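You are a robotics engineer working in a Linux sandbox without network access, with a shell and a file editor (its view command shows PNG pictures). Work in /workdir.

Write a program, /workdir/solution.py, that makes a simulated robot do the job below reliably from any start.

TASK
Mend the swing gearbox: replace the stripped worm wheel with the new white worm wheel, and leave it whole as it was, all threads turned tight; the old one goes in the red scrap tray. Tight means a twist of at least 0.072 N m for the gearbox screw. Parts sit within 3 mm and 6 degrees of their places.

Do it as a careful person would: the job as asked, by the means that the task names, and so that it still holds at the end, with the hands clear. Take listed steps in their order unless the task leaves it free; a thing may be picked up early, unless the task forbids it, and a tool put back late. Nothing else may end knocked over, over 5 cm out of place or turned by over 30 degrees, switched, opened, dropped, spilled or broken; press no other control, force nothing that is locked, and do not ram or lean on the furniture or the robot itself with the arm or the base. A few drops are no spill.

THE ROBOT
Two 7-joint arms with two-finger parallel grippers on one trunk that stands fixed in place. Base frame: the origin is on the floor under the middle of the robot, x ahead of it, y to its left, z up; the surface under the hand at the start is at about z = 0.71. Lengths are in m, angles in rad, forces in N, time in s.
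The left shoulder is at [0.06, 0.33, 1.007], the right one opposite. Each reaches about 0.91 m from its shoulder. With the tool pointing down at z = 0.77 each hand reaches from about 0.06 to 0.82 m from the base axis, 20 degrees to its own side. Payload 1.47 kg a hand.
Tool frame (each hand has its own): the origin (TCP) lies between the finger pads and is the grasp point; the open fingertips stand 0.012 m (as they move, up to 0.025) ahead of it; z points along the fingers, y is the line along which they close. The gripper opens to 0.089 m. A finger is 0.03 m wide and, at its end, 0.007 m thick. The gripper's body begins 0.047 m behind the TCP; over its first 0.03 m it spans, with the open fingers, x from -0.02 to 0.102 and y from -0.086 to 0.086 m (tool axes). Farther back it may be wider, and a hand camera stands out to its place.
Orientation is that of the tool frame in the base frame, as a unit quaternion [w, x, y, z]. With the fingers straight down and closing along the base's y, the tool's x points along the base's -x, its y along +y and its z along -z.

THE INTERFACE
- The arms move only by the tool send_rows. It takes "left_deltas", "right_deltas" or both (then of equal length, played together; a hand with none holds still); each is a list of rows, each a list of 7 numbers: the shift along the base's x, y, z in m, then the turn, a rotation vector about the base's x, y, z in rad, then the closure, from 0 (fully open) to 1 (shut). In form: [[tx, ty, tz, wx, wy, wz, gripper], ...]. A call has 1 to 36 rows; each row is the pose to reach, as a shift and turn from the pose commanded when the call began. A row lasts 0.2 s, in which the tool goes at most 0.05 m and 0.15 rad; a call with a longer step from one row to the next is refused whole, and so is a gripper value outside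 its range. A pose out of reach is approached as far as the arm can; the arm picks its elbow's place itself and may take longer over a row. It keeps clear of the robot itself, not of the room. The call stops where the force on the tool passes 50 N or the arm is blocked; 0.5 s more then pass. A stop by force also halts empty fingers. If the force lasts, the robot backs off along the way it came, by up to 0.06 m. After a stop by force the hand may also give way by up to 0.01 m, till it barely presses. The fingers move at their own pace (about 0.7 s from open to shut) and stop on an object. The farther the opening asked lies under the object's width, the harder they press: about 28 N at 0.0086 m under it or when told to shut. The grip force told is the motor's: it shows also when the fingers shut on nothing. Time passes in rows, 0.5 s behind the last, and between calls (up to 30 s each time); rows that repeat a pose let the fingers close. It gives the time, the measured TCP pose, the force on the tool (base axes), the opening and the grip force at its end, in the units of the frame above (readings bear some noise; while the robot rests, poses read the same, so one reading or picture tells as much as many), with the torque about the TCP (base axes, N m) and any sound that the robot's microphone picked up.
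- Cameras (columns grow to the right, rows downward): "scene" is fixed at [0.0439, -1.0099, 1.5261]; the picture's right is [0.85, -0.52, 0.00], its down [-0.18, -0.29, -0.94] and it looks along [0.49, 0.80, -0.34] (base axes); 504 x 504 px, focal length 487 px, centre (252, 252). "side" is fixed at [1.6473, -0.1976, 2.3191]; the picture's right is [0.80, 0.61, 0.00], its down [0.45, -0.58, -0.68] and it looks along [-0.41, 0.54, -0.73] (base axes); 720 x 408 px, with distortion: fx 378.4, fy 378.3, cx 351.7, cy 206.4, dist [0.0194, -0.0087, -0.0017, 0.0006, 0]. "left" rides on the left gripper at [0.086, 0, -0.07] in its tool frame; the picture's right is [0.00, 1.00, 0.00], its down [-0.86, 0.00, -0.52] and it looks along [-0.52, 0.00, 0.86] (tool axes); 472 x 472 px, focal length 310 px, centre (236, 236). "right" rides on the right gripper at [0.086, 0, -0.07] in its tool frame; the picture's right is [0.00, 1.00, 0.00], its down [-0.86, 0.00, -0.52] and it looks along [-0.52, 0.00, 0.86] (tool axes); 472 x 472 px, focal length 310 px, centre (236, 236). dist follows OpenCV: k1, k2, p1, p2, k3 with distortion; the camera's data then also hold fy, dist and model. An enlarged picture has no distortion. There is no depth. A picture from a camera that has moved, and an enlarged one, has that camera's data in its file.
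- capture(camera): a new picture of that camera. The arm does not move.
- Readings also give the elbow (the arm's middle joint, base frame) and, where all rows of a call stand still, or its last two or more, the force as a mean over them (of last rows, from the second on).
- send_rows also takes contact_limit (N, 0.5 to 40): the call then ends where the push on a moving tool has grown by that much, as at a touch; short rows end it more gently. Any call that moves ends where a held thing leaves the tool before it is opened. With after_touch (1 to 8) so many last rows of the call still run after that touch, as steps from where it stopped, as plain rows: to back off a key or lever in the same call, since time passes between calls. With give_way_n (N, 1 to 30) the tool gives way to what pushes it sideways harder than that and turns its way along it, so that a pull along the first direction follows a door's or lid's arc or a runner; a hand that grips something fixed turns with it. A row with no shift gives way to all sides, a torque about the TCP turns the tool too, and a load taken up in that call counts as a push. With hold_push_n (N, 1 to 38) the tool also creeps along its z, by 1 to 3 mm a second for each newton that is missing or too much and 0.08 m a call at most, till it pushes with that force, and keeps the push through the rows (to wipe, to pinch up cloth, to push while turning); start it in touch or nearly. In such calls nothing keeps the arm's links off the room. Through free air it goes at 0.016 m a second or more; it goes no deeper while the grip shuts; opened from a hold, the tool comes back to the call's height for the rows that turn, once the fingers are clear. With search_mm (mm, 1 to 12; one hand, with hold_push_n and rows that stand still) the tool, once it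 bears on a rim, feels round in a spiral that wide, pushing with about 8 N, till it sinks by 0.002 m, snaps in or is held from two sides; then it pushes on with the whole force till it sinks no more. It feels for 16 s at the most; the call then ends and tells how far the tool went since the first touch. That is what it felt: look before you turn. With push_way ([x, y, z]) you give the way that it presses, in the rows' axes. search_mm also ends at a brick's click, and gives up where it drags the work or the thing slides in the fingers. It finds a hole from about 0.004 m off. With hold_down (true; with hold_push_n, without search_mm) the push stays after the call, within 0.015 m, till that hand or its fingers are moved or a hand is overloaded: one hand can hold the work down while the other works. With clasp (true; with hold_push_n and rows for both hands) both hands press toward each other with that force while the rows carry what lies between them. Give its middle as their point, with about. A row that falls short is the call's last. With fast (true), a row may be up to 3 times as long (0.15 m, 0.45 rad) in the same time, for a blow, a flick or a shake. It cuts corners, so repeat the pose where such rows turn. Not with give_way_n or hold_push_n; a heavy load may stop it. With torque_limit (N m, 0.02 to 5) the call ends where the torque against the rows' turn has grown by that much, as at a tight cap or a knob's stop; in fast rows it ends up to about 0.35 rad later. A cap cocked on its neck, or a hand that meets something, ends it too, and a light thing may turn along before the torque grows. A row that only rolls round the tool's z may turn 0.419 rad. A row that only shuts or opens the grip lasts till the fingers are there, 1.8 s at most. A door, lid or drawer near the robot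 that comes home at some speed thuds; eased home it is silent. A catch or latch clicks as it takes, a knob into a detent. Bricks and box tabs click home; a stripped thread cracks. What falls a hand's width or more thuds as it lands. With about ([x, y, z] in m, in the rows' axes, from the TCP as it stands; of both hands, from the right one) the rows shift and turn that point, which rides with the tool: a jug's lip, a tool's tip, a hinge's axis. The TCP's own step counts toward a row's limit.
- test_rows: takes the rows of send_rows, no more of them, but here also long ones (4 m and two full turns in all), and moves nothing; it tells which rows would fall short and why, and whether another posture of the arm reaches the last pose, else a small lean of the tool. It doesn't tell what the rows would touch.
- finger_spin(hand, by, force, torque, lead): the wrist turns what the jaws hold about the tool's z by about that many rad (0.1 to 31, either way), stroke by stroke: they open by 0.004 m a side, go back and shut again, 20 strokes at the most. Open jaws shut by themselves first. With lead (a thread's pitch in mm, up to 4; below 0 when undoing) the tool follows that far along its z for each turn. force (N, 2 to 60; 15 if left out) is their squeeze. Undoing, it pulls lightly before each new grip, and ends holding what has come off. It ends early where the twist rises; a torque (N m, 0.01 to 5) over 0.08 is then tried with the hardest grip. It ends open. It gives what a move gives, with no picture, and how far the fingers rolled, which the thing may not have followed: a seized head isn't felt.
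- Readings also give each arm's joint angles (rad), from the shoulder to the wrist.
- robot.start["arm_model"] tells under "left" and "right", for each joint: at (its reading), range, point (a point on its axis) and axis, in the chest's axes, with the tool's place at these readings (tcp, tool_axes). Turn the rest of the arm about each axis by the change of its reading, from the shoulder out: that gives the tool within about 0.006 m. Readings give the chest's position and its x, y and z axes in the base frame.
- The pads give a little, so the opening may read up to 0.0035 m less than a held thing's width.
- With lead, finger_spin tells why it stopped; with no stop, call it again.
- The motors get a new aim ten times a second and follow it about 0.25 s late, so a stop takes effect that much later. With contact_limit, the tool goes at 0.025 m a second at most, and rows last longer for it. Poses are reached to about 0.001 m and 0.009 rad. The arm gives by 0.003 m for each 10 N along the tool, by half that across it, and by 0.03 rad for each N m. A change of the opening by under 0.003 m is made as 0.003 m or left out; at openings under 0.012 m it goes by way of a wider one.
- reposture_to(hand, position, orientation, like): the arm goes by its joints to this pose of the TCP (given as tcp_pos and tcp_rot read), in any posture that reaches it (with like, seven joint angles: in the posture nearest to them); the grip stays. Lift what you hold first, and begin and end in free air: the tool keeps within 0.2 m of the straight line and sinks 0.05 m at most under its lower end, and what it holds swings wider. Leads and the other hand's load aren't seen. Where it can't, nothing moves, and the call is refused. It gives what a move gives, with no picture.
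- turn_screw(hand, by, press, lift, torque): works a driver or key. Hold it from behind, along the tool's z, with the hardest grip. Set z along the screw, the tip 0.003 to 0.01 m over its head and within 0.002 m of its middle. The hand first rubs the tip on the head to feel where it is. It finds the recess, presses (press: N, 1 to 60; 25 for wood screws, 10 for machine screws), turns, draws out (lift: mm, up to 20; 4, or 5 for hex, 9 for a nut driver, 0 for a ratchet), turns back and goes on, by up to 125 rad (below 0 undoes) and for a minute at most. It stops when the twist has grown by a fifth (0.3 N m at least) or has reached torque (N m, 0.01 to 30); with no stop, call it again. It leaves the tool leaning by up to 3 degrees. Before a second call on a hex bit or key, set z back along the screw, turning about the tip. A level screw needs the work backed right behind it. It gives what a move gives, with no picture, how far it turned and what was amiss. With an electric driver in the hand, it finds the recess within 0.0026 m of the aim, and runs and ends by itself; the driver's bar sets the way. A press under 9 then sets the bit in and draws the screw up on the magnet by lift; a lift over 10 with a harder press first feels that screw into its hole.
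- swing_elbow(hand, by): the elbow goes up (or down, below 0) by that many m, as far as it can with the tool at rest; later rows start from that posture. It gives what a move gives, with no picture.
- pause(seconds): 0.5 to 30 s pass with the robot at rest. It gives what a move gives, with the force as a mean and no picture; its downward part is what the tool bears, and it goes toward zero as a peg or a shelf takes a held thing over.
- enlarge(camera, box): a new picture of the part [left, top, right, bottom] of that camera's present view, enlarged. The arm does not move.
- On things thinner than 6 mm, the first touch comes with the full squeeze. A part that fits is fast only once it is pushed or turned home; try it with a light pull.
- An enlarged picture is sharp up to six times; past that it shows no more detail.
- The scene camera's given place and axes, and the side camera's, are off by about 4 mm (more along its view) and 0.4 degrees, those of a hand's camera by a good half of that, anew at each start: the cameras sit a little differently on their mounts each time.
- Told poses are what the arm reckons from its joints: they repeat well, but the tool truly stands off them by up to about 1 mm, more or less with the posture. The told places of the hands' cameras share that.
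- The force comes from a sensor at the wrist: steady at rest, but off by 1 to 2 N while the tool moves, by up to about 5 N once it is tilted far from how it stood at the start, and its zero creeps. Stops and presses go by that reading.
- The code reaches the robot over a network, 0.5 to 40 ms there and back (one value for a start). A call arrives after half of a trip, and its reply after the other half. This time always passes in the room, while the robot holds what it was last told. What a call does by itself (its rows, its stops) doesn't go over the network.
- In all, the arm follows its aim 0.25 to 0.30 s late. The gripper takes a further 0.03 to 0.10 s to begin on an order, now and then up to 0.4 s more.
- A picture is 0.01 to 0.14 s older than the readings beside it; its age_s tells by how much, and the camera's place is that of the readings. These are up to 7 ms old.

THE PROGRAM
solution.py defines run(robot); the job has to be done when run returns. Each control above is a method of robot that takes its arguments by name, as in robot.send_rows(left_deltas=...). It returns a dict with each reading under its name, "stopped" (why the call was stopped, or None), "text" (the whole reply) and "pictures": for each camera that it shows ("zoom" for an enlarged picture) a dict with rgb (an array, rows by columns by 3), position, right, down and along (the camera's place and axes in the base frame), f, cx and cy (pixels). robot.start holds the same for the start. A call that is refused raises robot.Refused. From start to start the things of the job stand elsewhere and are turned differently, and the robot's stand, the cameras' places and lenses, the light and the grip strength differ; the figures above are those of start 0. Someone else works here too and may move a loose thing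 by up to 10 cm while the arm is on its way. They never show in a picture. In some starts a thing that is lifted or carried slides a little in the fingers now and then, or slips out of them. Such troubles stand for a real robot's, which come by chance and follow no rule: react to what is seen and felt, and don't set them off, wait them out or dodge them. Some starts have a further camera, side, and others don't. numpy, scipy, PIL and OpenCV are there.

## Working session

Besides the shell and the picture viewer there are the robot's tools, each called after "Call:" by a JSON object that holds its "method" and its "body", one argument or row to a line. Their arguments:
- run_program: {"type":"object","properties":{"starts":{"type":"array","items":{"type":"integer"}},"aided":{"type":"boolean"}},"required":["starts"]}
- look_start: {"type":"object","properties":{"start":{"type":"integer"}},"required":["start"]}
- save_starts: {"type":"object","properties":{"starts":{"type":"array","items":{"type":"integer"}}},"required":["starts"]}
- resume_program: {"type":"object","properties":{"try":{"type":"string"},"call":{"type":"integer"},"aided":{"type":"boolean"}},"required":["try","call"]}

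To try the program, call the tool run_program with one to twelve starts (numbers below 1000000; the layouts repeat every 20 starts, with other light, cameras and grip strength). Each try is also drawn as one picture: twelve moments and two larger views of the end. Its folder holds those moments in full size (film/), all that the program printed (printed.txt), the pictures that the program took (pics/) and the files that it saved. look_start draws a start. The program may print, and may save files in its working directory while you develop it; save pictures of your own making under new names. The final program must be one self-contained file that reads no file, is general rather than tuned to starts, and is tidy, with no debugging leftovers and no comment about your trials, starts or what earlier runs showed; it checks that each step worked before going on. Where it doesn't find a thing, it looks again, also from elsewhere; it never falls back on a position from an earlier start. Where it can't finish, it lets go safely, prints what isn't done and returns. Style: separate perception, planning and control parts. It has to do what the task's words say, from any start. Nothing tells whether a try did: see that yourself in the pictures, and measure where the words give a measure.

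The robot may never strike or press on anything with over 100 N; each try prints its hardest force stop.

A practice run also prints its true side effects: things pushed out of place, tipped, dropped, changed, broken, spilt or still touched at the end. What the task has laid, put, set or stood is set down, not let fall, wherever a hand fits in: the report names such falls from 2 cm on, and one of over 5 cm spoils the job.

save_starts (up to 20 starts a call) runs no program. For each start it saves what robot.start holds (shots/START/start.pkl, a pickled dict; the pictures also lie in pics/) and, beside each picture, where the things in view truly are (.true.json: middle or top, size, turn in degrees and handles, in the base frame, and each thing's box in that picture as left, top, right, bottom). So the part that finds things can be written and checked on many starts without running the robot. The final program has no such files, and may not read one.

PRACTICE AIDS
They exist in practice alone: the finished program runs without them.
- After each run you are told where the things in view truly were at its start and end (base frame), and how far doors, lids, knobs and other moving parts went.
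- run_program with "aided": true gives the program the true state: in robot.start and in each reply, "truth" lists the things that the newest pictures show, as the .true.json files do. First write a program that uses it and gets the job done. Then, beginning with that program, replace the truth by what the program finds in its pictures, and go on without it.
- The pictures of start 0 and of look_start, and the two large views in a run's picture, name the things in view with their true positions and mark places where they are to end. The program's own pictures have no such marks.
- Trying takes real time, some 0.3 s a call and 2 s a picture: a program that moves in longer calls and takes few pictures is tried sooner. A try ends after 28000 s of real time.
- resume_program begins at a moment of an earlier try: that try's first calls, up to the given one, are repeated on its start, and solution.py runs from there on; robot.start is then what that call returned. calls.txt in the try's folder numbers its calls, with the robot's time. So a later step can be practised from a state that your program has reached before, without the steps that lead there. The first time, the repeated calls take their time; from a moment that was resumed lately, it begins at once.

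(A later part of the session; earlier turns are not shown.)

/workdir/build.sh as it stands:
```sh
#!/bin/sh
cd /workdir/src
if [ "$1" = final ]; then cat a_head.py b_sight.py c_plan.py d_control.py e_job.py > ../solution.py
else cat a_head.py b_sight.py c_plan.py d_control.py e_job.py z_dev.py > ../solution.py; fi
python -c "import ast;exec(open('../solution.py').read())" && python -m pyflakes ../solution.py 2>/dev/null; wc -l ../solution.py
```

```bash
cd /workdir && cat src/e_job.py src/z_dev.py
```

```text
# ---------------------------------------------------------------------------------------------
# The job
# ---------------------------------------------------------------------------------------------

STROKE_RISE = 0.00062
SCREW_GAP = 0.016
TIGHT_TWIST = 0.18


class Job:
    """The steps of the repair, each with its checks."""

    def __init__(self, robot):
        self.left, self.right = Arm(robot, "left"), Arm(robot, "right")
        self.gearbox = None
        self.driver = None
        self.spots = {}
        self.tops = {}

    # Finding things

    def search(self, arm, name, near, recognise):
        """Look around a place from one lookout after the other till recognise(view) finds a thing."""
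        for place, heading in lookouts(arm.side, near[:2]):
            arm.travel(place, heading)
            found = recognise(arm.look())
            if found is not None:
                return found
        raise Unfinished(f"the {name} is not to be seen")

    def search_closed_gearbox(self, near, within):
        def recognise(view):
            for top, _ in find_part(view, KNOB, at(near, KNOB.seat + KNOB.height), within, count=4):
                close = self.right.look(at(top, HEAD_TOP), 0.075)
                top, score = find_part(close, KNOB, top, 0.008)[0]
                pattern = find_pattern(close, HEAD_RIMS, at(top, HEAD_TOP), 0.006)
                if score > 0.6 and pattern.count >= 2:
                    return pattern
            return None

        return self.search(self.right, "gearbox", near, recognise)

    def inspect(self, rims, z, heading=None):
        """Look straight down on the gearbox's screws or holes, and take its place from them."""
        arm, known = self.right, self.gearbox
        heading = work_heading(known) if heading is None else heading
        arm.travel(inspection_place(known.centre, heading), heading)
        view = arm.look(at(known.centre, z), 0.062)
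        seen = find_pattern(view, rims, at(known.centre, z), 0.012, known.axis)
        if seen.count < 3:
            raise Unfinished("the gearbox is not to be seen")
        self.gearbox = seen
        return view, seen

    def locate(self, arm, part, heading):
        """Hover over a loose part and return the place of its top."""
        def sight(top, aside=0.0):
            place = at(top[:2] + aside * unit(heading + np.pi / 2), top[2] + HOVER)
            arm.travel(place, nearest_heading(arm.side, top, heading), gap=part.open_gap,
                       height=CRUISE if length(top[:2] - arm.aim[:2]) > 0.07 else 0)
            view = arm.look(top, 0.035)
            return (view, *find_part(view, part, top, 0.018)[0])

        def recognise(view):
            for top, _ in find_part(view, part, self.tops[part], 0.22, count=4):
                top, score = find_part(arm.look(top, 0.04), part, top, 0.008)[0]
                if score > 0.8:
                    return top
            return None

        if part in self.spots:
            _, top, score = sight(self.tops[part])
            if score > 0.8 and length(top - self.tops[part]) < 0.006:
                return top
        top = self.search(arm, part.name, self.tops[part], recognise)
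        aside = -0.06 * np.sign(unit(heading + np.pi / 2) @ unit(azimuth(arm.side, top)))
        sightings = [sight(top, aside), sight(top)]
        if min(score for _, _, score in sightings) < 0.8:
            raise Unfinished(f"the {part.name} is not to be seen from close by")
        return crossing([(view, seen) for view, seen, _ in sightings])

    def survey(self):
        """Find the gearbox and the driver, calibrate the right camera, and choose parking spots."""
        arm = self.right
        self.left.rest()
        self.gearbox = self.search_closed_gearbox(WORK_AREAS["right"], 0.3)
        self.driver = self.search(arm, "screwdriver", WORK_AREAS["right"],
                                  lambda view: find_driver(view, WORK_AREAS["right"], 0.3))
        front = np.array([self.driver.butt[0] - 0.1, self.gearbox.centre[1]])
        place = within_reach("right", front - [0.04, 0], LOOKOUT)
        arm.travel(place, nearest_heading("right", place, np.pi), gap=0)
        grid = Grid(front, 0.3, 0.003)
        clutter_map = clutter(arm.look(), grid)

        ahead = azimuth("right", self.gearbox.centre)
        self.gearbox = self.inspect_anew(ahead + 1.4)
        arm.camera.calibrate([self.inspect(HEAD_RIMS, HEAD_TOP, ahead + side) for side in (1.4, -1.4)])
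        self.inspect(HEAD_RIMS, HEAD_TOP)

        taken = []
        for part in (COVER, COLLAR, KNOB, OLD_WHEEL):
            room = 0.055 if part is COVER else 0.02
            sides = ("left", "right") if part is OLD_WHEEL else ("right",)
            self.spots[part] = parking_spot(grid, clutter_map, self.gearbox, self.driver, taken, room, sides)
            taken.append((self.spots[part], room))
        board = self.driver.butt + 0.1 * unit(self.driver.direction) + [0.06, 0]
        self.tops[NEW_WHEEL] = at(board, BOARD_TOP + NEW_WHEEL.height)

    def inspect_anew(self, heading):
        arm, centre = self.right, self.gearbox.centre
        arm.travel(inspection_place(centre, heading), heading)
        return find_pattern(arm.look(at(centre, HEAD_TOP), 0.065), HEAD_RIMS, at(centre, HEAD_TOP), 0.012)

    # Handling the parts

    def grasp(self, arm, part, top, heading):
        """From above a part, go down around it and grip it."""
        grasp = top + (FINGERTIP - part.depth) * UP
        arm.move(top + (FINGERTIP + 0.012) * UP, heading, np.zeros(3), part.open_gap)
        if arm.touch(grasp, 4) and arm.place[2] > grasp[2] + 0.003:
            raise Unfinished(f"the fingers met something beside the {part.name}")
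        arm.grip(0)
        self.check_hold(arm, part)

    def check_hold(self, arm, part):
        """Make sure that the part is in the hand; returns how far its top is off the tool's axis."""
        top = arm.place + (FINGERTIP - part.depth) * arm.axes[:, 2]
        seen, score = find_part(arm.look(top, 0.025), part, top, 0.008, by_colour=False)[0]
        if not arm.holds(part.width):
            raise Slipped(f"the {part.name} is not in the hand")
        return length(seen - top) if score > 0.5 else None

    def take_off(self, part, heading):
        """Lift the uppermost part off the spindle."""
        arm = self.right
        if arm.gap > 0:
            self.grasp(arm, part, at(self.gearbox.centre, part.seat + part.height), heading)
        if arm.touch(arm.aim + 0.014 * UP, 7) and arm.holds(part.width):
            raise Unfinished(f"the {part.name} does not come off")
        arm.rise(SPINDLE_TOP + 0.018 + part.hang, step=0.012)
        self.check_hold(arm, part)

    def pick_up(self, arm, part, heading):
        top = self.locate(arm, part, heading)
        self.grasp(arm, part, top, nearest_heading(arm.side, top, heading))
        arm.rise(arm.aim[2] + 0.025, step=0.01)
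        self.check_hold(arm, part)

    def set_down(self, arm, part, xy, floor):
        """Stand the part in the hand on the bench or in the tray, and see that it stands there."""
        z = floor + part.hang
        arm.travel(at(xy, z + 0.025), nearest_heading(arm.side, xy, arm.heading), SPINDLE_TOP + 0.018 + part.hang)
        self.check_hold(arm, part)
        if not arm.touch(at(xy, z - 0.006), 3):
            raise Unfinished(f"nothing bears the {part.name}")
        arm.grip(part.open_gap)
        top = at(xy, floor + part.height)
        arm.rise(top[2] + HOVER)
        self.tops[part], score = find_part(arm.look(top, 0.035), part, top, 0.012)[0]
        if score < 0.8:
            raise Unfinished(f"the {part.name} does not stand where it was put")

    def put_on(self, part, heading_to_axis=None):
        """Slide the part in the right hand down the spindle to its seat."""
        arm = self.right
        if part is KNOB:
            self.inspect(HEAD_RIMS, HEAD_TOP)
        else:
            self.inspect(HOLE_RIMS, HOUSING_TOP)
        centre = self.gearbox.centre
        heading = arm.heading
        if heading_to_axis is not None:
            heading += wrap(self.gearbox.axis + heading_to_axis - heading)
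        arm.move(at(centre, SPINDLE_TOP + 0.018 + part.hang), heading)
        self.check_hold(arm, part)
        z = part.seat + part.hang
        arm.move(at(centre, SPINDLE_TOP + 0.004 + part.hang))
        arm.touch(at(centre, z - 0.003), 4)
        if arm.place[2] > z + 0.0015:
            arm.stay(11, hold_push_n=35 if part is KNOB else 10, search_mm=3)
        if arm.place[2] > z + 0.0025:
            raise Unfinished(f"the {part.name} does not go down to its seat")
        self.check_hold(arm, part)
        arm.grip(part.open_gap)
        arm.rise(CRUISE)

    def pull_knob(self):
        """Pull the knob loose with the right hand while the left one holds the gearbox down."""
        left, right = self.left, self.right
        for hold in hold_downs(self.gearbox):
            route = [left.pose(hold.backed_off(0.1, 0.17), hold.heading, hold.lean, 0),
                     left.pose(hold.backed_off(0.03, 0.03), hold.heading, hold.lean, 0)]
            halfway = left.pose((left.aim + route[0][0]) / 2, (left.heading + hold.heading) / 2, hold.lean / 2, 0)
            if left.can_follow([halfway, *route, left.pose(hold.backed_off(0, -0.008), hold.heading, hold.lean)]):
                break
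        else:
            raise Unfinished("the left hand cannot get to the gearbox to hold it down")
        top = at(self.gearbox.centre, KNOB.seat + KNOB.height)
        heading = nearest_heading("right", top, hold.side + np.pi)
        right.travel(top + HOVER * UP, heading)
        self.grasp(right, KNOB, top, heading)
        left.follow([*route, left.pose(hold.backed_off(0, 0.008), hold.heading, hold.lean, 0)])
        if not left.touch(hold.backed_off(0, -0.01), 5):
            raise Unfinished("the left hand does not bear on the gearbox")
        left.stay(7, hold_push_n=24, push_way=[0, 0, -1], hold_down=True)
        seated = right.place[2]
        while right.place[2] < seated + 0.005 and right.force[2] > -40:
            right.move(right.aim + 0.002 * UP)
        left.follow([left.pose(hold.backed_off(0, 0.012), hold.heading, hold.lean), *route[::-1]])
        left.move(RESTS["left"], nearest_heading("left", RESTS["left"], left.heading), np.zeros(3))

    # The screws

    def feel_head(self, xy):
        """How far a screw's head stands over its seat, felt with shut fingers."""
        arm = self.right
        arm.rise(HEAD_TOP + FINGERTIP + 0.016)
        arm.grip(0)
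        arm.touch(at(xy, HEAD_TOP + FINGERTIP - 0.003), 2)
        height = arm.place[2] - FINGERTIP - HEAD_TOP
        arm.rise(HEAD_TOP + FINGERTIP + 0.016)
        return height

    def spin(self, xy, way, strokes):
        """Turn a screw by its head with the fingers: way is 1 to undo it and -1 to run it down."""
        arm = self.right
        first, last = (azimuth("right", xy) + end * way * ROLL_RANGE for end in (-1, 1))
        plate = HOUSING_TOP + PLATE + FINGERTIP
        arm.travel(at(xy, plate + 0.02), first, SPINDLE_TOP + FINGERTIP + 0.015, SCREW_GAP)
        arm.touch(at(xy, plate - 0.003), 3)
        low = at(xy, arm.place[2] + 0.0006)
        start, end = (low, low + STROKE_RISE * UP)[::way]
        arm.move(start)
        for stroke in range(strokes):
            if stroke:
                arm.follow([arm.pose(gap=SCREW_GAP), arm.pose(start, first, np.zeros(3), SCREW_GAP)])
            arm.follow([arm.pose(start, gap=0), arm.pose(end, last, gap=0)])
        arm.grip(SCREW_GAP)

    def undo_screws(self):
        for k in range(3):
            xy = self.inspect(HEAD_RIMS, HEAD_TOP + THREAD * k / 3)[1].places[k]
            strokes = 9
            for _ in range(3):
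                self.spin(xy, 1, strokes)
                missing = THREAD - self.feel_head(xy)
                if missing < 0.0016:
                    break
                strokes = int(missing / STROKE_RISE) + 1
            else:
                raise Unfinished("a screw does not come loose")

    def run_down_screws(self):
        for k in range(3):
            xy = self.inspect(HEAD_RIMS, HEAD_TOP + THREAD * (1 - k / 3))[1].places[k]
            strokes = 8
            for _ in range(3):
                self.spin(xy, -1, strokes)
                left_over = self.feel_head(xy)
                if left_over < 0.001:
                    break
                strokes = int(min(left_over, THREAD) / STROKE_RISE) + 1
            else:
                raise Unfinished("a screw does not take its thread")

    # The screwdriver

    def sight_driver(self):
        """Hover over the driver's handle and take its place anew."""
        arm = self.right
        for _ in range(4):
            known = self.driver
            arm.travel(at(known.butt + 0.022 * unit(known.direction), DRIVER_AXIS + 0.143),
                       nearest_heading("right", known.butt, known.direction), gap=0.052)
            seen = find_driver(arm.look(), known.butt, 0.15)
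            self.driver = seen or self.search(arm, "screwdriver", known.butt,
                                              lambda view: find_driver(view, known.butt, 0.3))
            if seen and length(seen.butt - known.butt) < 0.01:
                return
        raise Unfinished("the screwdriver is not to be seen from close by")

    def cradle_pose(self):
        butt, direction = self.driver.butt, self.driver.direction
        return at(butt + 0.022 * unit(direction), DRIVER_AXIS + 0.013), nearest_heading("right", butt, direction)

    def left_to_handover(self):
        self.left.travel(HANDOVER + [0, 0.26, 0.02], np.pi / 2, gap=0.06)
        self.left.move(HANDOVER + [0, 0.16, 0], lean=[-np.pi / 2, 0, 0])

    def left_takes_driver(self):
        left = self.left
        left.move(HANDOVER + [0, 0.06, 0])
        left.touch(HANDOVER + [0, 0.008, 0], 4)
        left.grip(0)
        if not left.holds(NECK_WIDTH):
            raise Slipped("the left hand has missed the screwdriver")
        self.right.grip(0.055)

    def right_takes_driver(self):
        self.right.grip(0)
        if not self.right.holds(HANDLE_WIDTH):
            raise Slipped("the right hand has missed the screwdriver")
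        self.left.grip(0.06)
        self.left.move(HANDOVER + [0, 0.24, 0])

    def fetch_driver(self):
        """Take the driver from its cradle and, with the left hand's help, grip it from behind."""
        right = self.right
        self.sight_driver()
        self.left_to_handover()
        self.sight_driver()
        grasp, heading = self.cradle_pose()
        right.move(grasp + 0.04 * UP, heading)
        right.touch(grasp, 4)
        right.grip(0)
        right.rise(grasp[2] + 0.04, step=0.01)
        right.look()
        if not right.holds(HANDLE_WIDTH):
            raise Slipped("the screwdriver is not in the hand")
        place, lean = crosswise_pose()
        right.travel(HANDOVER + [0.02, -0.19, -0.05], -np.pi / 2)
        right.follow([right.pose(place - [0, 0.05, 0], lean=lean), right.pose(place, lean=lean)])
        self.left.look()
        self.left_takes_driver()
        right.move(HANDOVER + 0.06 * UP, lean=np.zeros(3), dwell=2)
        self.right_takes_driver()
        self.left.look()

    def return_driver(self):
        """Change back to the grip from the side and lay the driver in its cradle."""
        right = self.right
        right.travel(HANDOVER + 0.06 * UP, -np.pi / 2, SPINDLE_TOP + 0.012 + DRIVER_REACH)
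        self.left.look()
        self.left_takes_driver()
        place, lean = crosswise_pose()
        right.move(place, lean=lean, dwell=2)
        self.right_takes_driver()
        right.follow([right.pose(place - [0, 0.05, 0]), right.pose(HANDOVER + [0.02, -0.19, -0.05], lean=np.zeros(3))])
        grasp, heading = self.cradle_pose()
        right.travel(grasp + 0.035 * UP, heading)
        right.look()
        right.touch(grasp - 0.004 * UP, 3)
        right.grip(0.052)
        right.rise(CRUISE)
        self.left.move(HANDOVER + [0, 0.3, 0.02], lean=np.zeros(3))
        self.left.rest()
        cradled = self.driver
        self.sight_driver()
        if length(self.driver.butt - cradled.butt) > 0.02:
            raise Unfinished("the screwdriver does not lie in its cradle")

    def measure_tip(self, heading):
        """The driver's tip in the tool's axes: its length by touch, the rest by sight."""
        arm, driver = self.right, self.driver
        aside = unit(driver.direction + np.pi / 2)
        board = driver.butt + 0.1 * unit(driver.direction) + 0.035 * aside * np.sign(aside[0])
        arm.travel(at(board, BOARD_TOP + DRIVER_REACH + 0.02), heading, SPINDLE_TOP + 0.012 + DRIVER_REACH)
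        if not arm.touch(at(board, BOARD_TOP + DRIVER_REACH - 0.02), 2):
            raise Slipped("the screwdriver's tip is not to be felt")
        ahead = arm.place[2] - BOARD_TOP + 0.0005
        arm.move(at(board + 0.02 * unit(heading), BOARD_TOP + ahead + 0.06), dwell=1)
        view = arm.look(arm.place + ahead * arm.axes[:, 2], 0.02)
        pixel = find_tip(view)
        if pixel is None:
            raise Unfinished("the screwdriver's tip is not to be seen")
        eye, ray = (view.eye - arm.place) @ arm.axes, view.ray(pixel) @ arm.axes
        return eye + ray * (ahead - eye[2]) / ray[2]

    def tighten(self, xy, tip, heading):
        """Turn one screw tight with the driver; tells whether the twist was felt."""
        arm = self.right

        def bring_tip(goal, dwell=0):
            place, lean = driver_pose(goal, tip, heading)
            arm.move(place, heading, lean, dwell=dwell)

        clear = SPINDLE_TOP + 0.012
        bring_tip(at(arm.place + arm.axes @ tip, clear))
        bring_tip(at(xy, clear))
        bring_tip(at(xy, HEAD_TOP + 0.03), dwell=1)
        xy, score = find_head(arm.look(at(xy, HEAD_TOP), 0.02), xy, 0.006)
        if score < 0.6:
            return False
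        goal = at(xy, HEAD_TOP + 0.006)
        for _ in range(5):
            bring_tip(goal)
            if length((arm.place + arm.axes @ tip)[:2] - xy) < 0.0008:
                break
        arm.look(at(xy, HEAD_TOP), 0.02)
        tight = False
        if "twist" in arm.turn_screw(by=20, press=10, lift=4, torque=0.12):
            slack = arm.twist
            arm.stay(5, hold_push_n=10)
            while arm.roll < 2.85 and arm.twist - slack < TIGHT_TWIST:
                arm.move(heading=arm.heading - 0.1, dwell=1)
            tight = arm.twist - slack >= TIGHT_TWIST
            arm.move(heading=arm.heading + 0.05)
        arm.rise(arm.aim[2] + 0.02, step=0.01)
        return tight

    def tighten_screws(self):
        screws = self.inspect(HEAD_RIMS, HEAD_TOP)[1].places
        self.fetch_driver()
        heading = azimuth("right", self.gearbox.centre) + 1.4
        for xy in screws:
            for _ in range(3):
                if self.tighten(xy, self.measure_tip(heading), heading):
                    break
            else:
                raise Unfinished("a screw could not be turned tight")
        self.return_driver()

    # The whole

    def scrap_old_wheel(self):
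        left = self.left
        self.right.rest()

        def find_the_tray(near):
            return self.search(left, "tray", near, lambda view: find_tray(view, near, 0.3))

        tray = find_the_tray(WORK_AREAS["left"])
        self.pick_up(left, OLD_WHEEL, np.pi)
        self.set_down(left, OLD_WHEEL, find_the_tray(tray), TRAY_FLOOR)
        left.look()
        left.rest()

    def run(self):
        right = self.right
        self.survey()
        self.pull_knob()
        self.take_off(KNOB, None)
        knob_heading = right.heading
        self.set_down(right, KNOB, self.spots[KNOB], TABLE)
        self.undo_screws()
        self.inspect(HEAD_RIMS, HEAD_TOP + THREAD)
        heading = work_heading(self.gearbox)
        heading_to_axis = heading - self.gearbox.axis
        for part in (COVER, COLLAR, OLD_WHEEL):
            if part is not COVER:
                self.inspect(HOLE_RIMS, HOUSING_TOP)
            right.gap = part.open_gap
            self.take_off(part, heading)
            self.set_down(right, part, self.spots[part], TABLE)
        self.scrap_old_wheel()
        self.pick_up(right, NEW_WHEEL, np.pi)
        self.put_on(NEW_WHEEL)
        self.pick_up(right, COLLAR, heading)
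        self.put_on(COLLAR)
        top = self.locate(right, COVER, heading)
        screws = at(top, TABLE + SCREW_LENGTH)
        find_pattern(right.look(screws, 0.06), HEAD_RIMS, screws, 0.004)
        self.pick_up(right, COVER, heading)
        self.put_on(COVER, heading_to_axis)
        self.run_down_screws()
        self.tighten_screws()
        self.pick_up(right, KNOB, knob_heading)
        self.put_on(KNOB)
        self.inspect(HEAD_RIMS, HEAD_TOP)
        right.rest()


def run(robot):
    try:
        Job(robot).run()
        print("The gearbox is mended.")
    except Unfinished as trouble:
        print(f"Not finished: {trouble}.")


# ------------------------------- development tail -------------------------------
import pickle, traceback, sys
np.set_printoptions(precision=4, suppress=True, linewidth=200)
def _stack(depth):
    f=sys._getframe(depth); names=[]; part=None
    while f:
        n=f.f_code.co_name
        if f.f_code.co_filename==_stack.__code__.co_filename and n not in('run','call','follow','move','look','<lambda>','<listcomp>','<genexpr>','_run','wrapped'): names.append(n)
        if part is None and isinstance(f.f_locals.get('part'),Part): part=f.f_locals['part'].name
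        f=f.f_back
    return '>'.join(names[::-1])+(f'[{part}]' if part else '')
class Logged:
    SKIP=('time_s','left_','right_','chest','right joints','left joints','head pan')
    def __init__(s,robot):
        s.r=robot; s.start=robot.start; s.Refused=robot.Refused; s.f=open('log.txt','w'); s.n=0; s.known={}; s.where=''; s.truth=None; s.job=None; s.screws=None
    def note(s,*a): print('##',*a,file=s.f,flush=True)
    def watch(s,truth):
        for t in truth or []:
            if 'centre' in t and 'yaw' in t and t['name']!='gearbox screw':
                o=s.known.get(t['name'])
                if o is None or np.linalg.norm(np.array(o['centre'])-t['centre'])>0.0025 or abs(o.get('tilt',0)-t.get('tilt',0))>1 or abs(o['yaw']-t['yaw'])>2:
                    s.note('truth',t['name'],t['centre'],t.get('yaw'),t.get('tilt')); s.known[t['name']]=t
        sc=sorted((t['centre'],t['tilt']) for t in truth or [] if t['name']=='gearbox screw')
        if len(sc)==3 and sc!=s.screws: s.note('truth screws',*[f"{c} {t}" for c,t in sc]); s.screws=sc
    def __getattr__(s,name):
        fn=getattr(s.r,name)
        def call(**kw):
            w=_stack(1)
            if w!=s.where: print('>>',w,file=s.f); s.where=w
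            d=fn(**kw); s.n+=1
            side='left' if ('left_deltas' in kw or kw.get('hand')=='left' or kw.get('camera')=='left') else 'right'
            ex=' | '.join(l for l in d.get('text','').split('\n') if not l.startswith(s.SKIP)).replace("the force on the tool changed by as much as was asked; the commanded pose now lies on the row's line, as far along as the tool got",'touch')
            opts={k:(len(v) if k.endswith('deltas') else v) for k,v in kw.items() if k not in('hand','camera')}
            if side+'_tcp_pos' in d:
                print(s.n,f"{d['time_s']:.0f}",name[:5],side[0],*d[side+'_tcp_pos'],'F',*d[side+'_ft_force'],'Tz',d[side+'_torque'][2],'o',d[side+'_opening'],'J7',d[side+'_joint angles'][6],' '.join(f"{k.replace('left_deltas','n').replace('right_deltas','n')}={v}" for k,v in opts.items()),ex[:300],file=s.f,flush=True)
            else: print(s.n,name,side[0],ex[:300] if name=='test_rows' else '',file=s.f,flush=True)
            if name in('capture','enlarge'):
                arm=getattr(s.job,side); s.truth=d.get('truth')
                for p in d['pictures'].values():
                    q={k:v for k,v in p.items() if k!='rgb'}
                    q.update(truth=d.get('truth'),label=w,side=side,tcp=arm.place,axes=arm.axes,opening=arm.opening,gains=arm.camera.gains,mount=arm.camera.mount)
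                    pickle.dump(q,open(f'p{s.n:03d}.pkl','wb')); cv2.imwrite(f'p{s.n:03d}.png',p['rgb'][:,:,::-1])
                s.watch(d.get('truth'))
            return d
        return call
_run=run
def run(robot):
    robot=Logged(robot); robot.watch(robot.start.get('truth')); G=globals()
    def spy(owner,name):
        fn=owner[name] if isinstance(owner,dict) else getattr(owner,name)
        def wrapped(*a,**k):
            r=fn(*a,**k); robot.note(name,str(r).replace('array','').replace('\n','').replace('  ','')[:260]); return r
        if isinstance(owner,dict): owner[name]=wrapped
        else: setattr(owner,name,wrapped)
    for n in ('find_part','find_pattern','find_head','find_tray','find_driver','find_tip','crossing','parking_spot'): spy(G,n)
    for n in ('feel_head','measure_tip','tighten','check_hold'):
        if hasattr(Job,n): spy(Job,n)
    init=Job.__init__
    def keep(self,r): init(self,r); robot.job=self
    Job.__init__=keep
    body=Job.run
    def traced(self):
        try: body(self)
        except Exception as e:
            robot.note('FAILED',traceback.format_exc()); print('at call',robot.n,robot.where)
            for arm in (self.right,self.left): arm.look()
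            raise
    Job.run=traced
    try: _run(robot)
    except Exception as e: print('CRASH',repr(e))
    robot.note('mount',robot.job.right.camera.mount)
```

```bash
cd /workdir && ./build.sh && cat tools/lg.py tools/ev.py tools/pl.py tools/grid.py tools/use.py && ls runs | tail -5
```

```text
1223 ../solution.py
import sys,re
# lg.py run first last : compact log view
run=sys.argv[1]; a=int(sys.argv[2]); b=int(sys.argv[3]); w=int(sys.argv[4]) if len(sys.argv)>4 else 170
n=0
for l in open(f'/workdir/runs/{run}/log.txt'):
    l=l.rstrip()
    m=re.match(r'(\d+) ',l)
    if m: n=int(m.group(1))
    if a<=n<=b and not re.match(r'\d+ (enlarge|capture)',l):
        l=l.replace('send_ ','').replace('contact_limit','cl').replace('out of reach, approached as far as the arm can','OOR'); l=re.sub(r'stops so far: \d+( \| )?','',l); l=re.sub(r'head pan[^|]*','',l)
        print(l[:w])
import sys,re
# ev.py run : notes and unusual events only
w=int(sys.argv[2]) if len(sys.argv)>2 else 170
n=0;t=0
for l in open(f'/workdir/runs/{sys.argv[1]}/log.txt'):
    l=l.rstrip(); m=re.match(r'(\d+) (\d+)?',l)
    if m: n=int(m.group(1)); t=m.group(2) or t
    l=l.replace('send_ ','').replace('contact_limit','cl').replace('out of reach, approached as far as the arm can','OOR'); l=re.sub(r'stops so far: \d+( \| )?','',l)
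    if l.startswith('##'):
        if not re.search('nest|cutters|leaflet|wire|cloth|rotor',l): print(n,t,l[2:w])
    elif re.search(r'OOR|heard|leant|left the tool|blocked|turn_|passed|search',l): print(l[:w+60])
import sys,glob,pickle
for f in sorted(glob.glob(f'/workdir/runs/{sys.argv[1]}/p???.pkl')):
    print(f[-7:-4],pickle.load(open(f,'rb'))['label'],end='; ')
import cv2,numpy as np,sys
# grid.py out cols size files...
out=sys.argv[1]; cols=int(sys.argv[2]); sz=int(sys.argv[3]); fs=sys.argv[4:]
ims=[]
for f in fs:
    im=cv2.imread(f)
    if im is None: print('missing',f); continue
    k=sz/max(im.shape[:2]); im=cv2.resize(im,None,fx=k,fy=k,interpolation=cv2.INTER_CUBIC if k>1 else cv2.INTER_AREA)
    c=np.zeros((sz,sz,3),np.uint8); c[:im.shape[0],:im.shape[1]]=im[:sz,:sz]
    lab='/'.join([p for p in f.split('/') if p not in('runs','pics')])[-34:]
    cv2.putText(c,lab,(3,14),0,0.45,(0,255,255),1); ims.append(c)
while len(ims)%cols: ims.append(np.zeros((sz,sz,3),np.uint8))
cv2.imwrite(out,np.vstack([np.hstack(ims[i:i+cols]) for i in range(0,len(ims),cols)]))
import sys; sys.path.insert(0,'/workdir/tools')
from pics import *
for f in ('a_head','b_sight','c_plan'): exec(open(f'/workdir/src/{f}.py').read())
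np.set_printoptions(precision=2,suppress=True,linewidth=170)
NAMES={'knob':'cream pull knob','cover':'black gearbox cover','collar':'brass clutch collar','stripped wheel':'stripped worm wheel','white wheel':'white worm wheel'}
PARTS={p.name:p for p in (KNOB,COVER,COLLAR,OLD_WHEEL,NEW_WHEEL)}
def start(s): return pickle.load(open(f'/workdir/shots/{s}/start.pkl','rb'))
def V(q): return View(q,q['gains'],q['mount'])
017_start1
017_start17
017_start18
017_start8
018_start0
```

Call:
{"method": "run_program", "body": {
  "starts": [0,3,7],
  "aided": true
}}

```text
start 0: the program ran to its end; ended at 369 s after 190 calls; force stops 0; side effects: none; picture: runs/019_start0/film.png
truly, at the start (base frame, m): pedestal fan motor middle [0.497, -0.101, 0.766], turned -88.0 degrees; white worm wheel middle [0.536, -0.286, 0.736], turned 135.0 degrees; black gearbox cover middle [0.498, -0.151, 0.788], turned -88.0 degrees; gearbox screw middle [0.466, -0.122, 0.773], turned -88.0 degrees; gearbox screw middle [0.468, -0.182, 0.773], turned -88.0 degrees; gearbox screw middle [0.53, -0.18, 0.773], turned -88.0 degrees; cream pull knob middle [0.498, -0.151, 0.823], turned -88.0 degrees; gear scrap top [0.509, 0.087, 0.714], turned -80.0 degrees; blue screwdriver middle [0.467, -0.34, 0.733], turned -90.0 degrees; gear board middle [0.515, -0.34, 0.721], turned -90.0 degrees; red scrap tray middle [0.509, 0.087, 0.722], turned -80.0 degrees; gearbox leaflet middle [0.706, -0.098, 0.844], turned -90.0 degrees; copper wire middle [0.63, 0.333, 0.718]
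truly, at the end (base frame, m): pedestal fan motor middle [0.495, -0.101, 0.766], turned -89.0 degrees; white worm wheel middle [0.536, -0.286, 0.736], turned 135.0 degrees; brass clutch collar middle [0.359, -0.065, 0.715], turned -89.0 degrees; black gearbox cover middle [0.353, -0.176, 0.725], turned -90.0 degrees; gearbox screw middle [0.321, -0.147, 0.718], turned 67.0 degrees; gearbox screw middle [0.321, -0.207, 0.718], turned 61.0 degrees; cream pull knob middle [0.376, -0.284, 0.723], turned -88.0 degrees; stripped worm wheel middle [0.51, 0.085, 0.732], turned -87.0 degrees; gear scrap top [0.509, 0.087, 0.714], turned -80.0 degrees; red scrap tray middle [0.509, 0.087, 0.722], turned -80.0 degrees; gearbox leaflet middle [0.706, -0.098, 0.844], turned -90.0 degrees; blue screwdriver middle [0.467, -0.34, 0.733], turned -90.0 degrees; copper wire middle [0.63, 0.333, 0.718]; gear board middle [0.515, -0.34, 0.721], turned -90.0 degrees; work cloth middle [0.878, 0.093, 0.711], its own corners [[0.597, 0.491, 0.712], [0.647, -0.323, 0.71], [1.125, -0.261, 0.71], [1.115, 0.475, 0.711]], 100% lying open
at call 188 traced>scrap_old_wheel>rest>travel[stripped wheel]
Not finished: the left arm does not reach [0.33 0.45 1.  ].

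start 3: the program ran to its end; ended at 351 s after 181 calls; force stops 0; side effects: gear wheel worn is still touched; picture: runs/019_start3/film.png
truly, at the start (base frame, m): pedestal fan motor middle [0.458, -0.098, 0.766], turned -83.0 degrees; white worm wheel middle [0.616, -0.312, 0.736], turned 158.0 degrees; black gearbox cover middle [0.464, -0.148, 0.788], turned -83.0 degrees; gearbox screw middle [0.43, -0.122, 0.773], turned -83.0 degrees; gearbox screw middle [0.437, -0.181, 0.773], turned -83.0 degrees; gearbox screw middle [0.499, -0.174, 0.773], turned -83.0 degrees; cream pull knob middle [0.464, -0.148, 0.823], turned -83.0 degrees; gear scrap top [0.612, 0.05, 0.714], turned -91.0 degrees; blue screwdriver middle [0.564, -0.341, 0.733], turned -90.0 degrees; gear board middle [0.612, -0.342, 0.721], turned -90.0 degrees; gearbox leaflet middle [0.806, -0.098, 0.844], turned -90.0 degrees; red scrap tray middle [0.612, 0.05, 0.722], turned -91.0 degrees
truly, at the end (base frame, m): pedestal fan motor middle [0.457, -0.098, 0.766], turned -84.0 degrees; white worm wheel middle [0.616, -0.312, 0.736], turned 158.0 degrees; brass clutch collar middle [0.599, -0.081, 0.715], turned -93.0 degrees; black gearbox cover middle [0.416, -0.286, 0.725], turned -84.0 degrees; gearbox screw middle [0.387, -0.32, 0.718], turned 54.0 degrees; gearbox screw middle [0.449, -0.313, 0.718], turned 62.0 degrees; cream pull knob middle [0.474, -0.378, 0.723], turned -83.0 degrees; stripped worm wheel middle [0.512, 0.055, 0.97], turned -82.0 degrees; gear scrap top [0.612, 0.05, 0.714], turned -91.0 degrees; red scrap tray middle [0.612, 0.05, 0.722], turned -91.0 degrees; blue screwdriver middle [0.564, -0.341, 0.733], turned -90.0 degrees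; gearbox leaflet middle [0.806, -0.098, 0.844], turned -90.0 degrees; gear board middle [0.612, -0.342, 0.721], turned -90.0 degrees
at call 179 traced>scrap_old_wheel>find_the_tray>search>travel[stripped wheel]
Not finished: the left arm does not reach [0.573 0.052 1.03 ].

start 7: the program ran to its end; ended at 436 s after 253 calls; force stops 0; side effects: none; picture: runs/019_start7/film.png
truly, at the start (base frame, m): pedestal fan motor middle [0.499, 0.0, 0.766], turned -88.0 degrees; white worm wheel middle [0.616, -0.232, 0.736], turned -180.0 degrees; black gearbox cover middle [0.501, -0.05, 0.788], turned -88.0 degrees; gearbox screw middle [0.469, -0.022, 0.773], turned -88.0 degrees; gearbox screw middle [0.471, -0.082, 0.773], turned -88.0 degrees; gearbox screw middle [0.533, -0.079, 0.773], turned -88.0 degrees; cream pull knob middle [0.501, -0.05, 0.823], turned -88.0 degrees; gear scrap top [0.611, 0.193, 0.714], turned -81.0 degrees; blue screwdriver middle [0.567, -0.24, 0.733], turned -90.0 degrees; gear board middle [0.615, -0.24, 0.721], turned -90.0 degrees; red scrap tray middle [0.611, 0.193, 0.722], turned -81.0 degrees; gearbox leaflet middle [0.806, 0.002, 0.844], turned -90.0 degrees
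truly, at the end (base frame, m): pedestal fan motor middle [0.498, -0.001, 0.766], turned -88.0 degrees; white worm wheel middle [0.5, -0.051, 0.772], turned 112.0 degrees; brass clutch collar middle [0.5, -0.051, 0.795], turned -85.0 degrees; black gearbox cover middle [0.5, -0.051, 0.788], turned -89.0 degrees; gearbox screw middle [0.468, -0.022, 0.778], turned 77.0 degrees; gearbox screw middle [0.471, -0.083, 0.778], turned 90.0 degrees; gearbox screw middle [0.53, -0.079, 0.778], turned 19.0 degrees; stripped worm wheel middle [0.611, 0.194, 0.732], turned -70.0 degrees; gear scrap top [0.611, 0.193, 0.714], turned -81.0 degrees; blue screwdriver middle [0.567, -0.24, 0.733], turned -90.0 degrees; gear board middle [0.615, -0.24, 0.721], turned -90.0 degrees; gearbox leaflet middle [0.806, 0.002, 0.844], turned -90.0 degrees; red scrap tray middle [0.611, 0.193, 0.722], turned -81.0 degrees
at call 251 traced>run_down_screws>inspect[stripped wheel]
Not finished: the gearbox is not to be seen.
```

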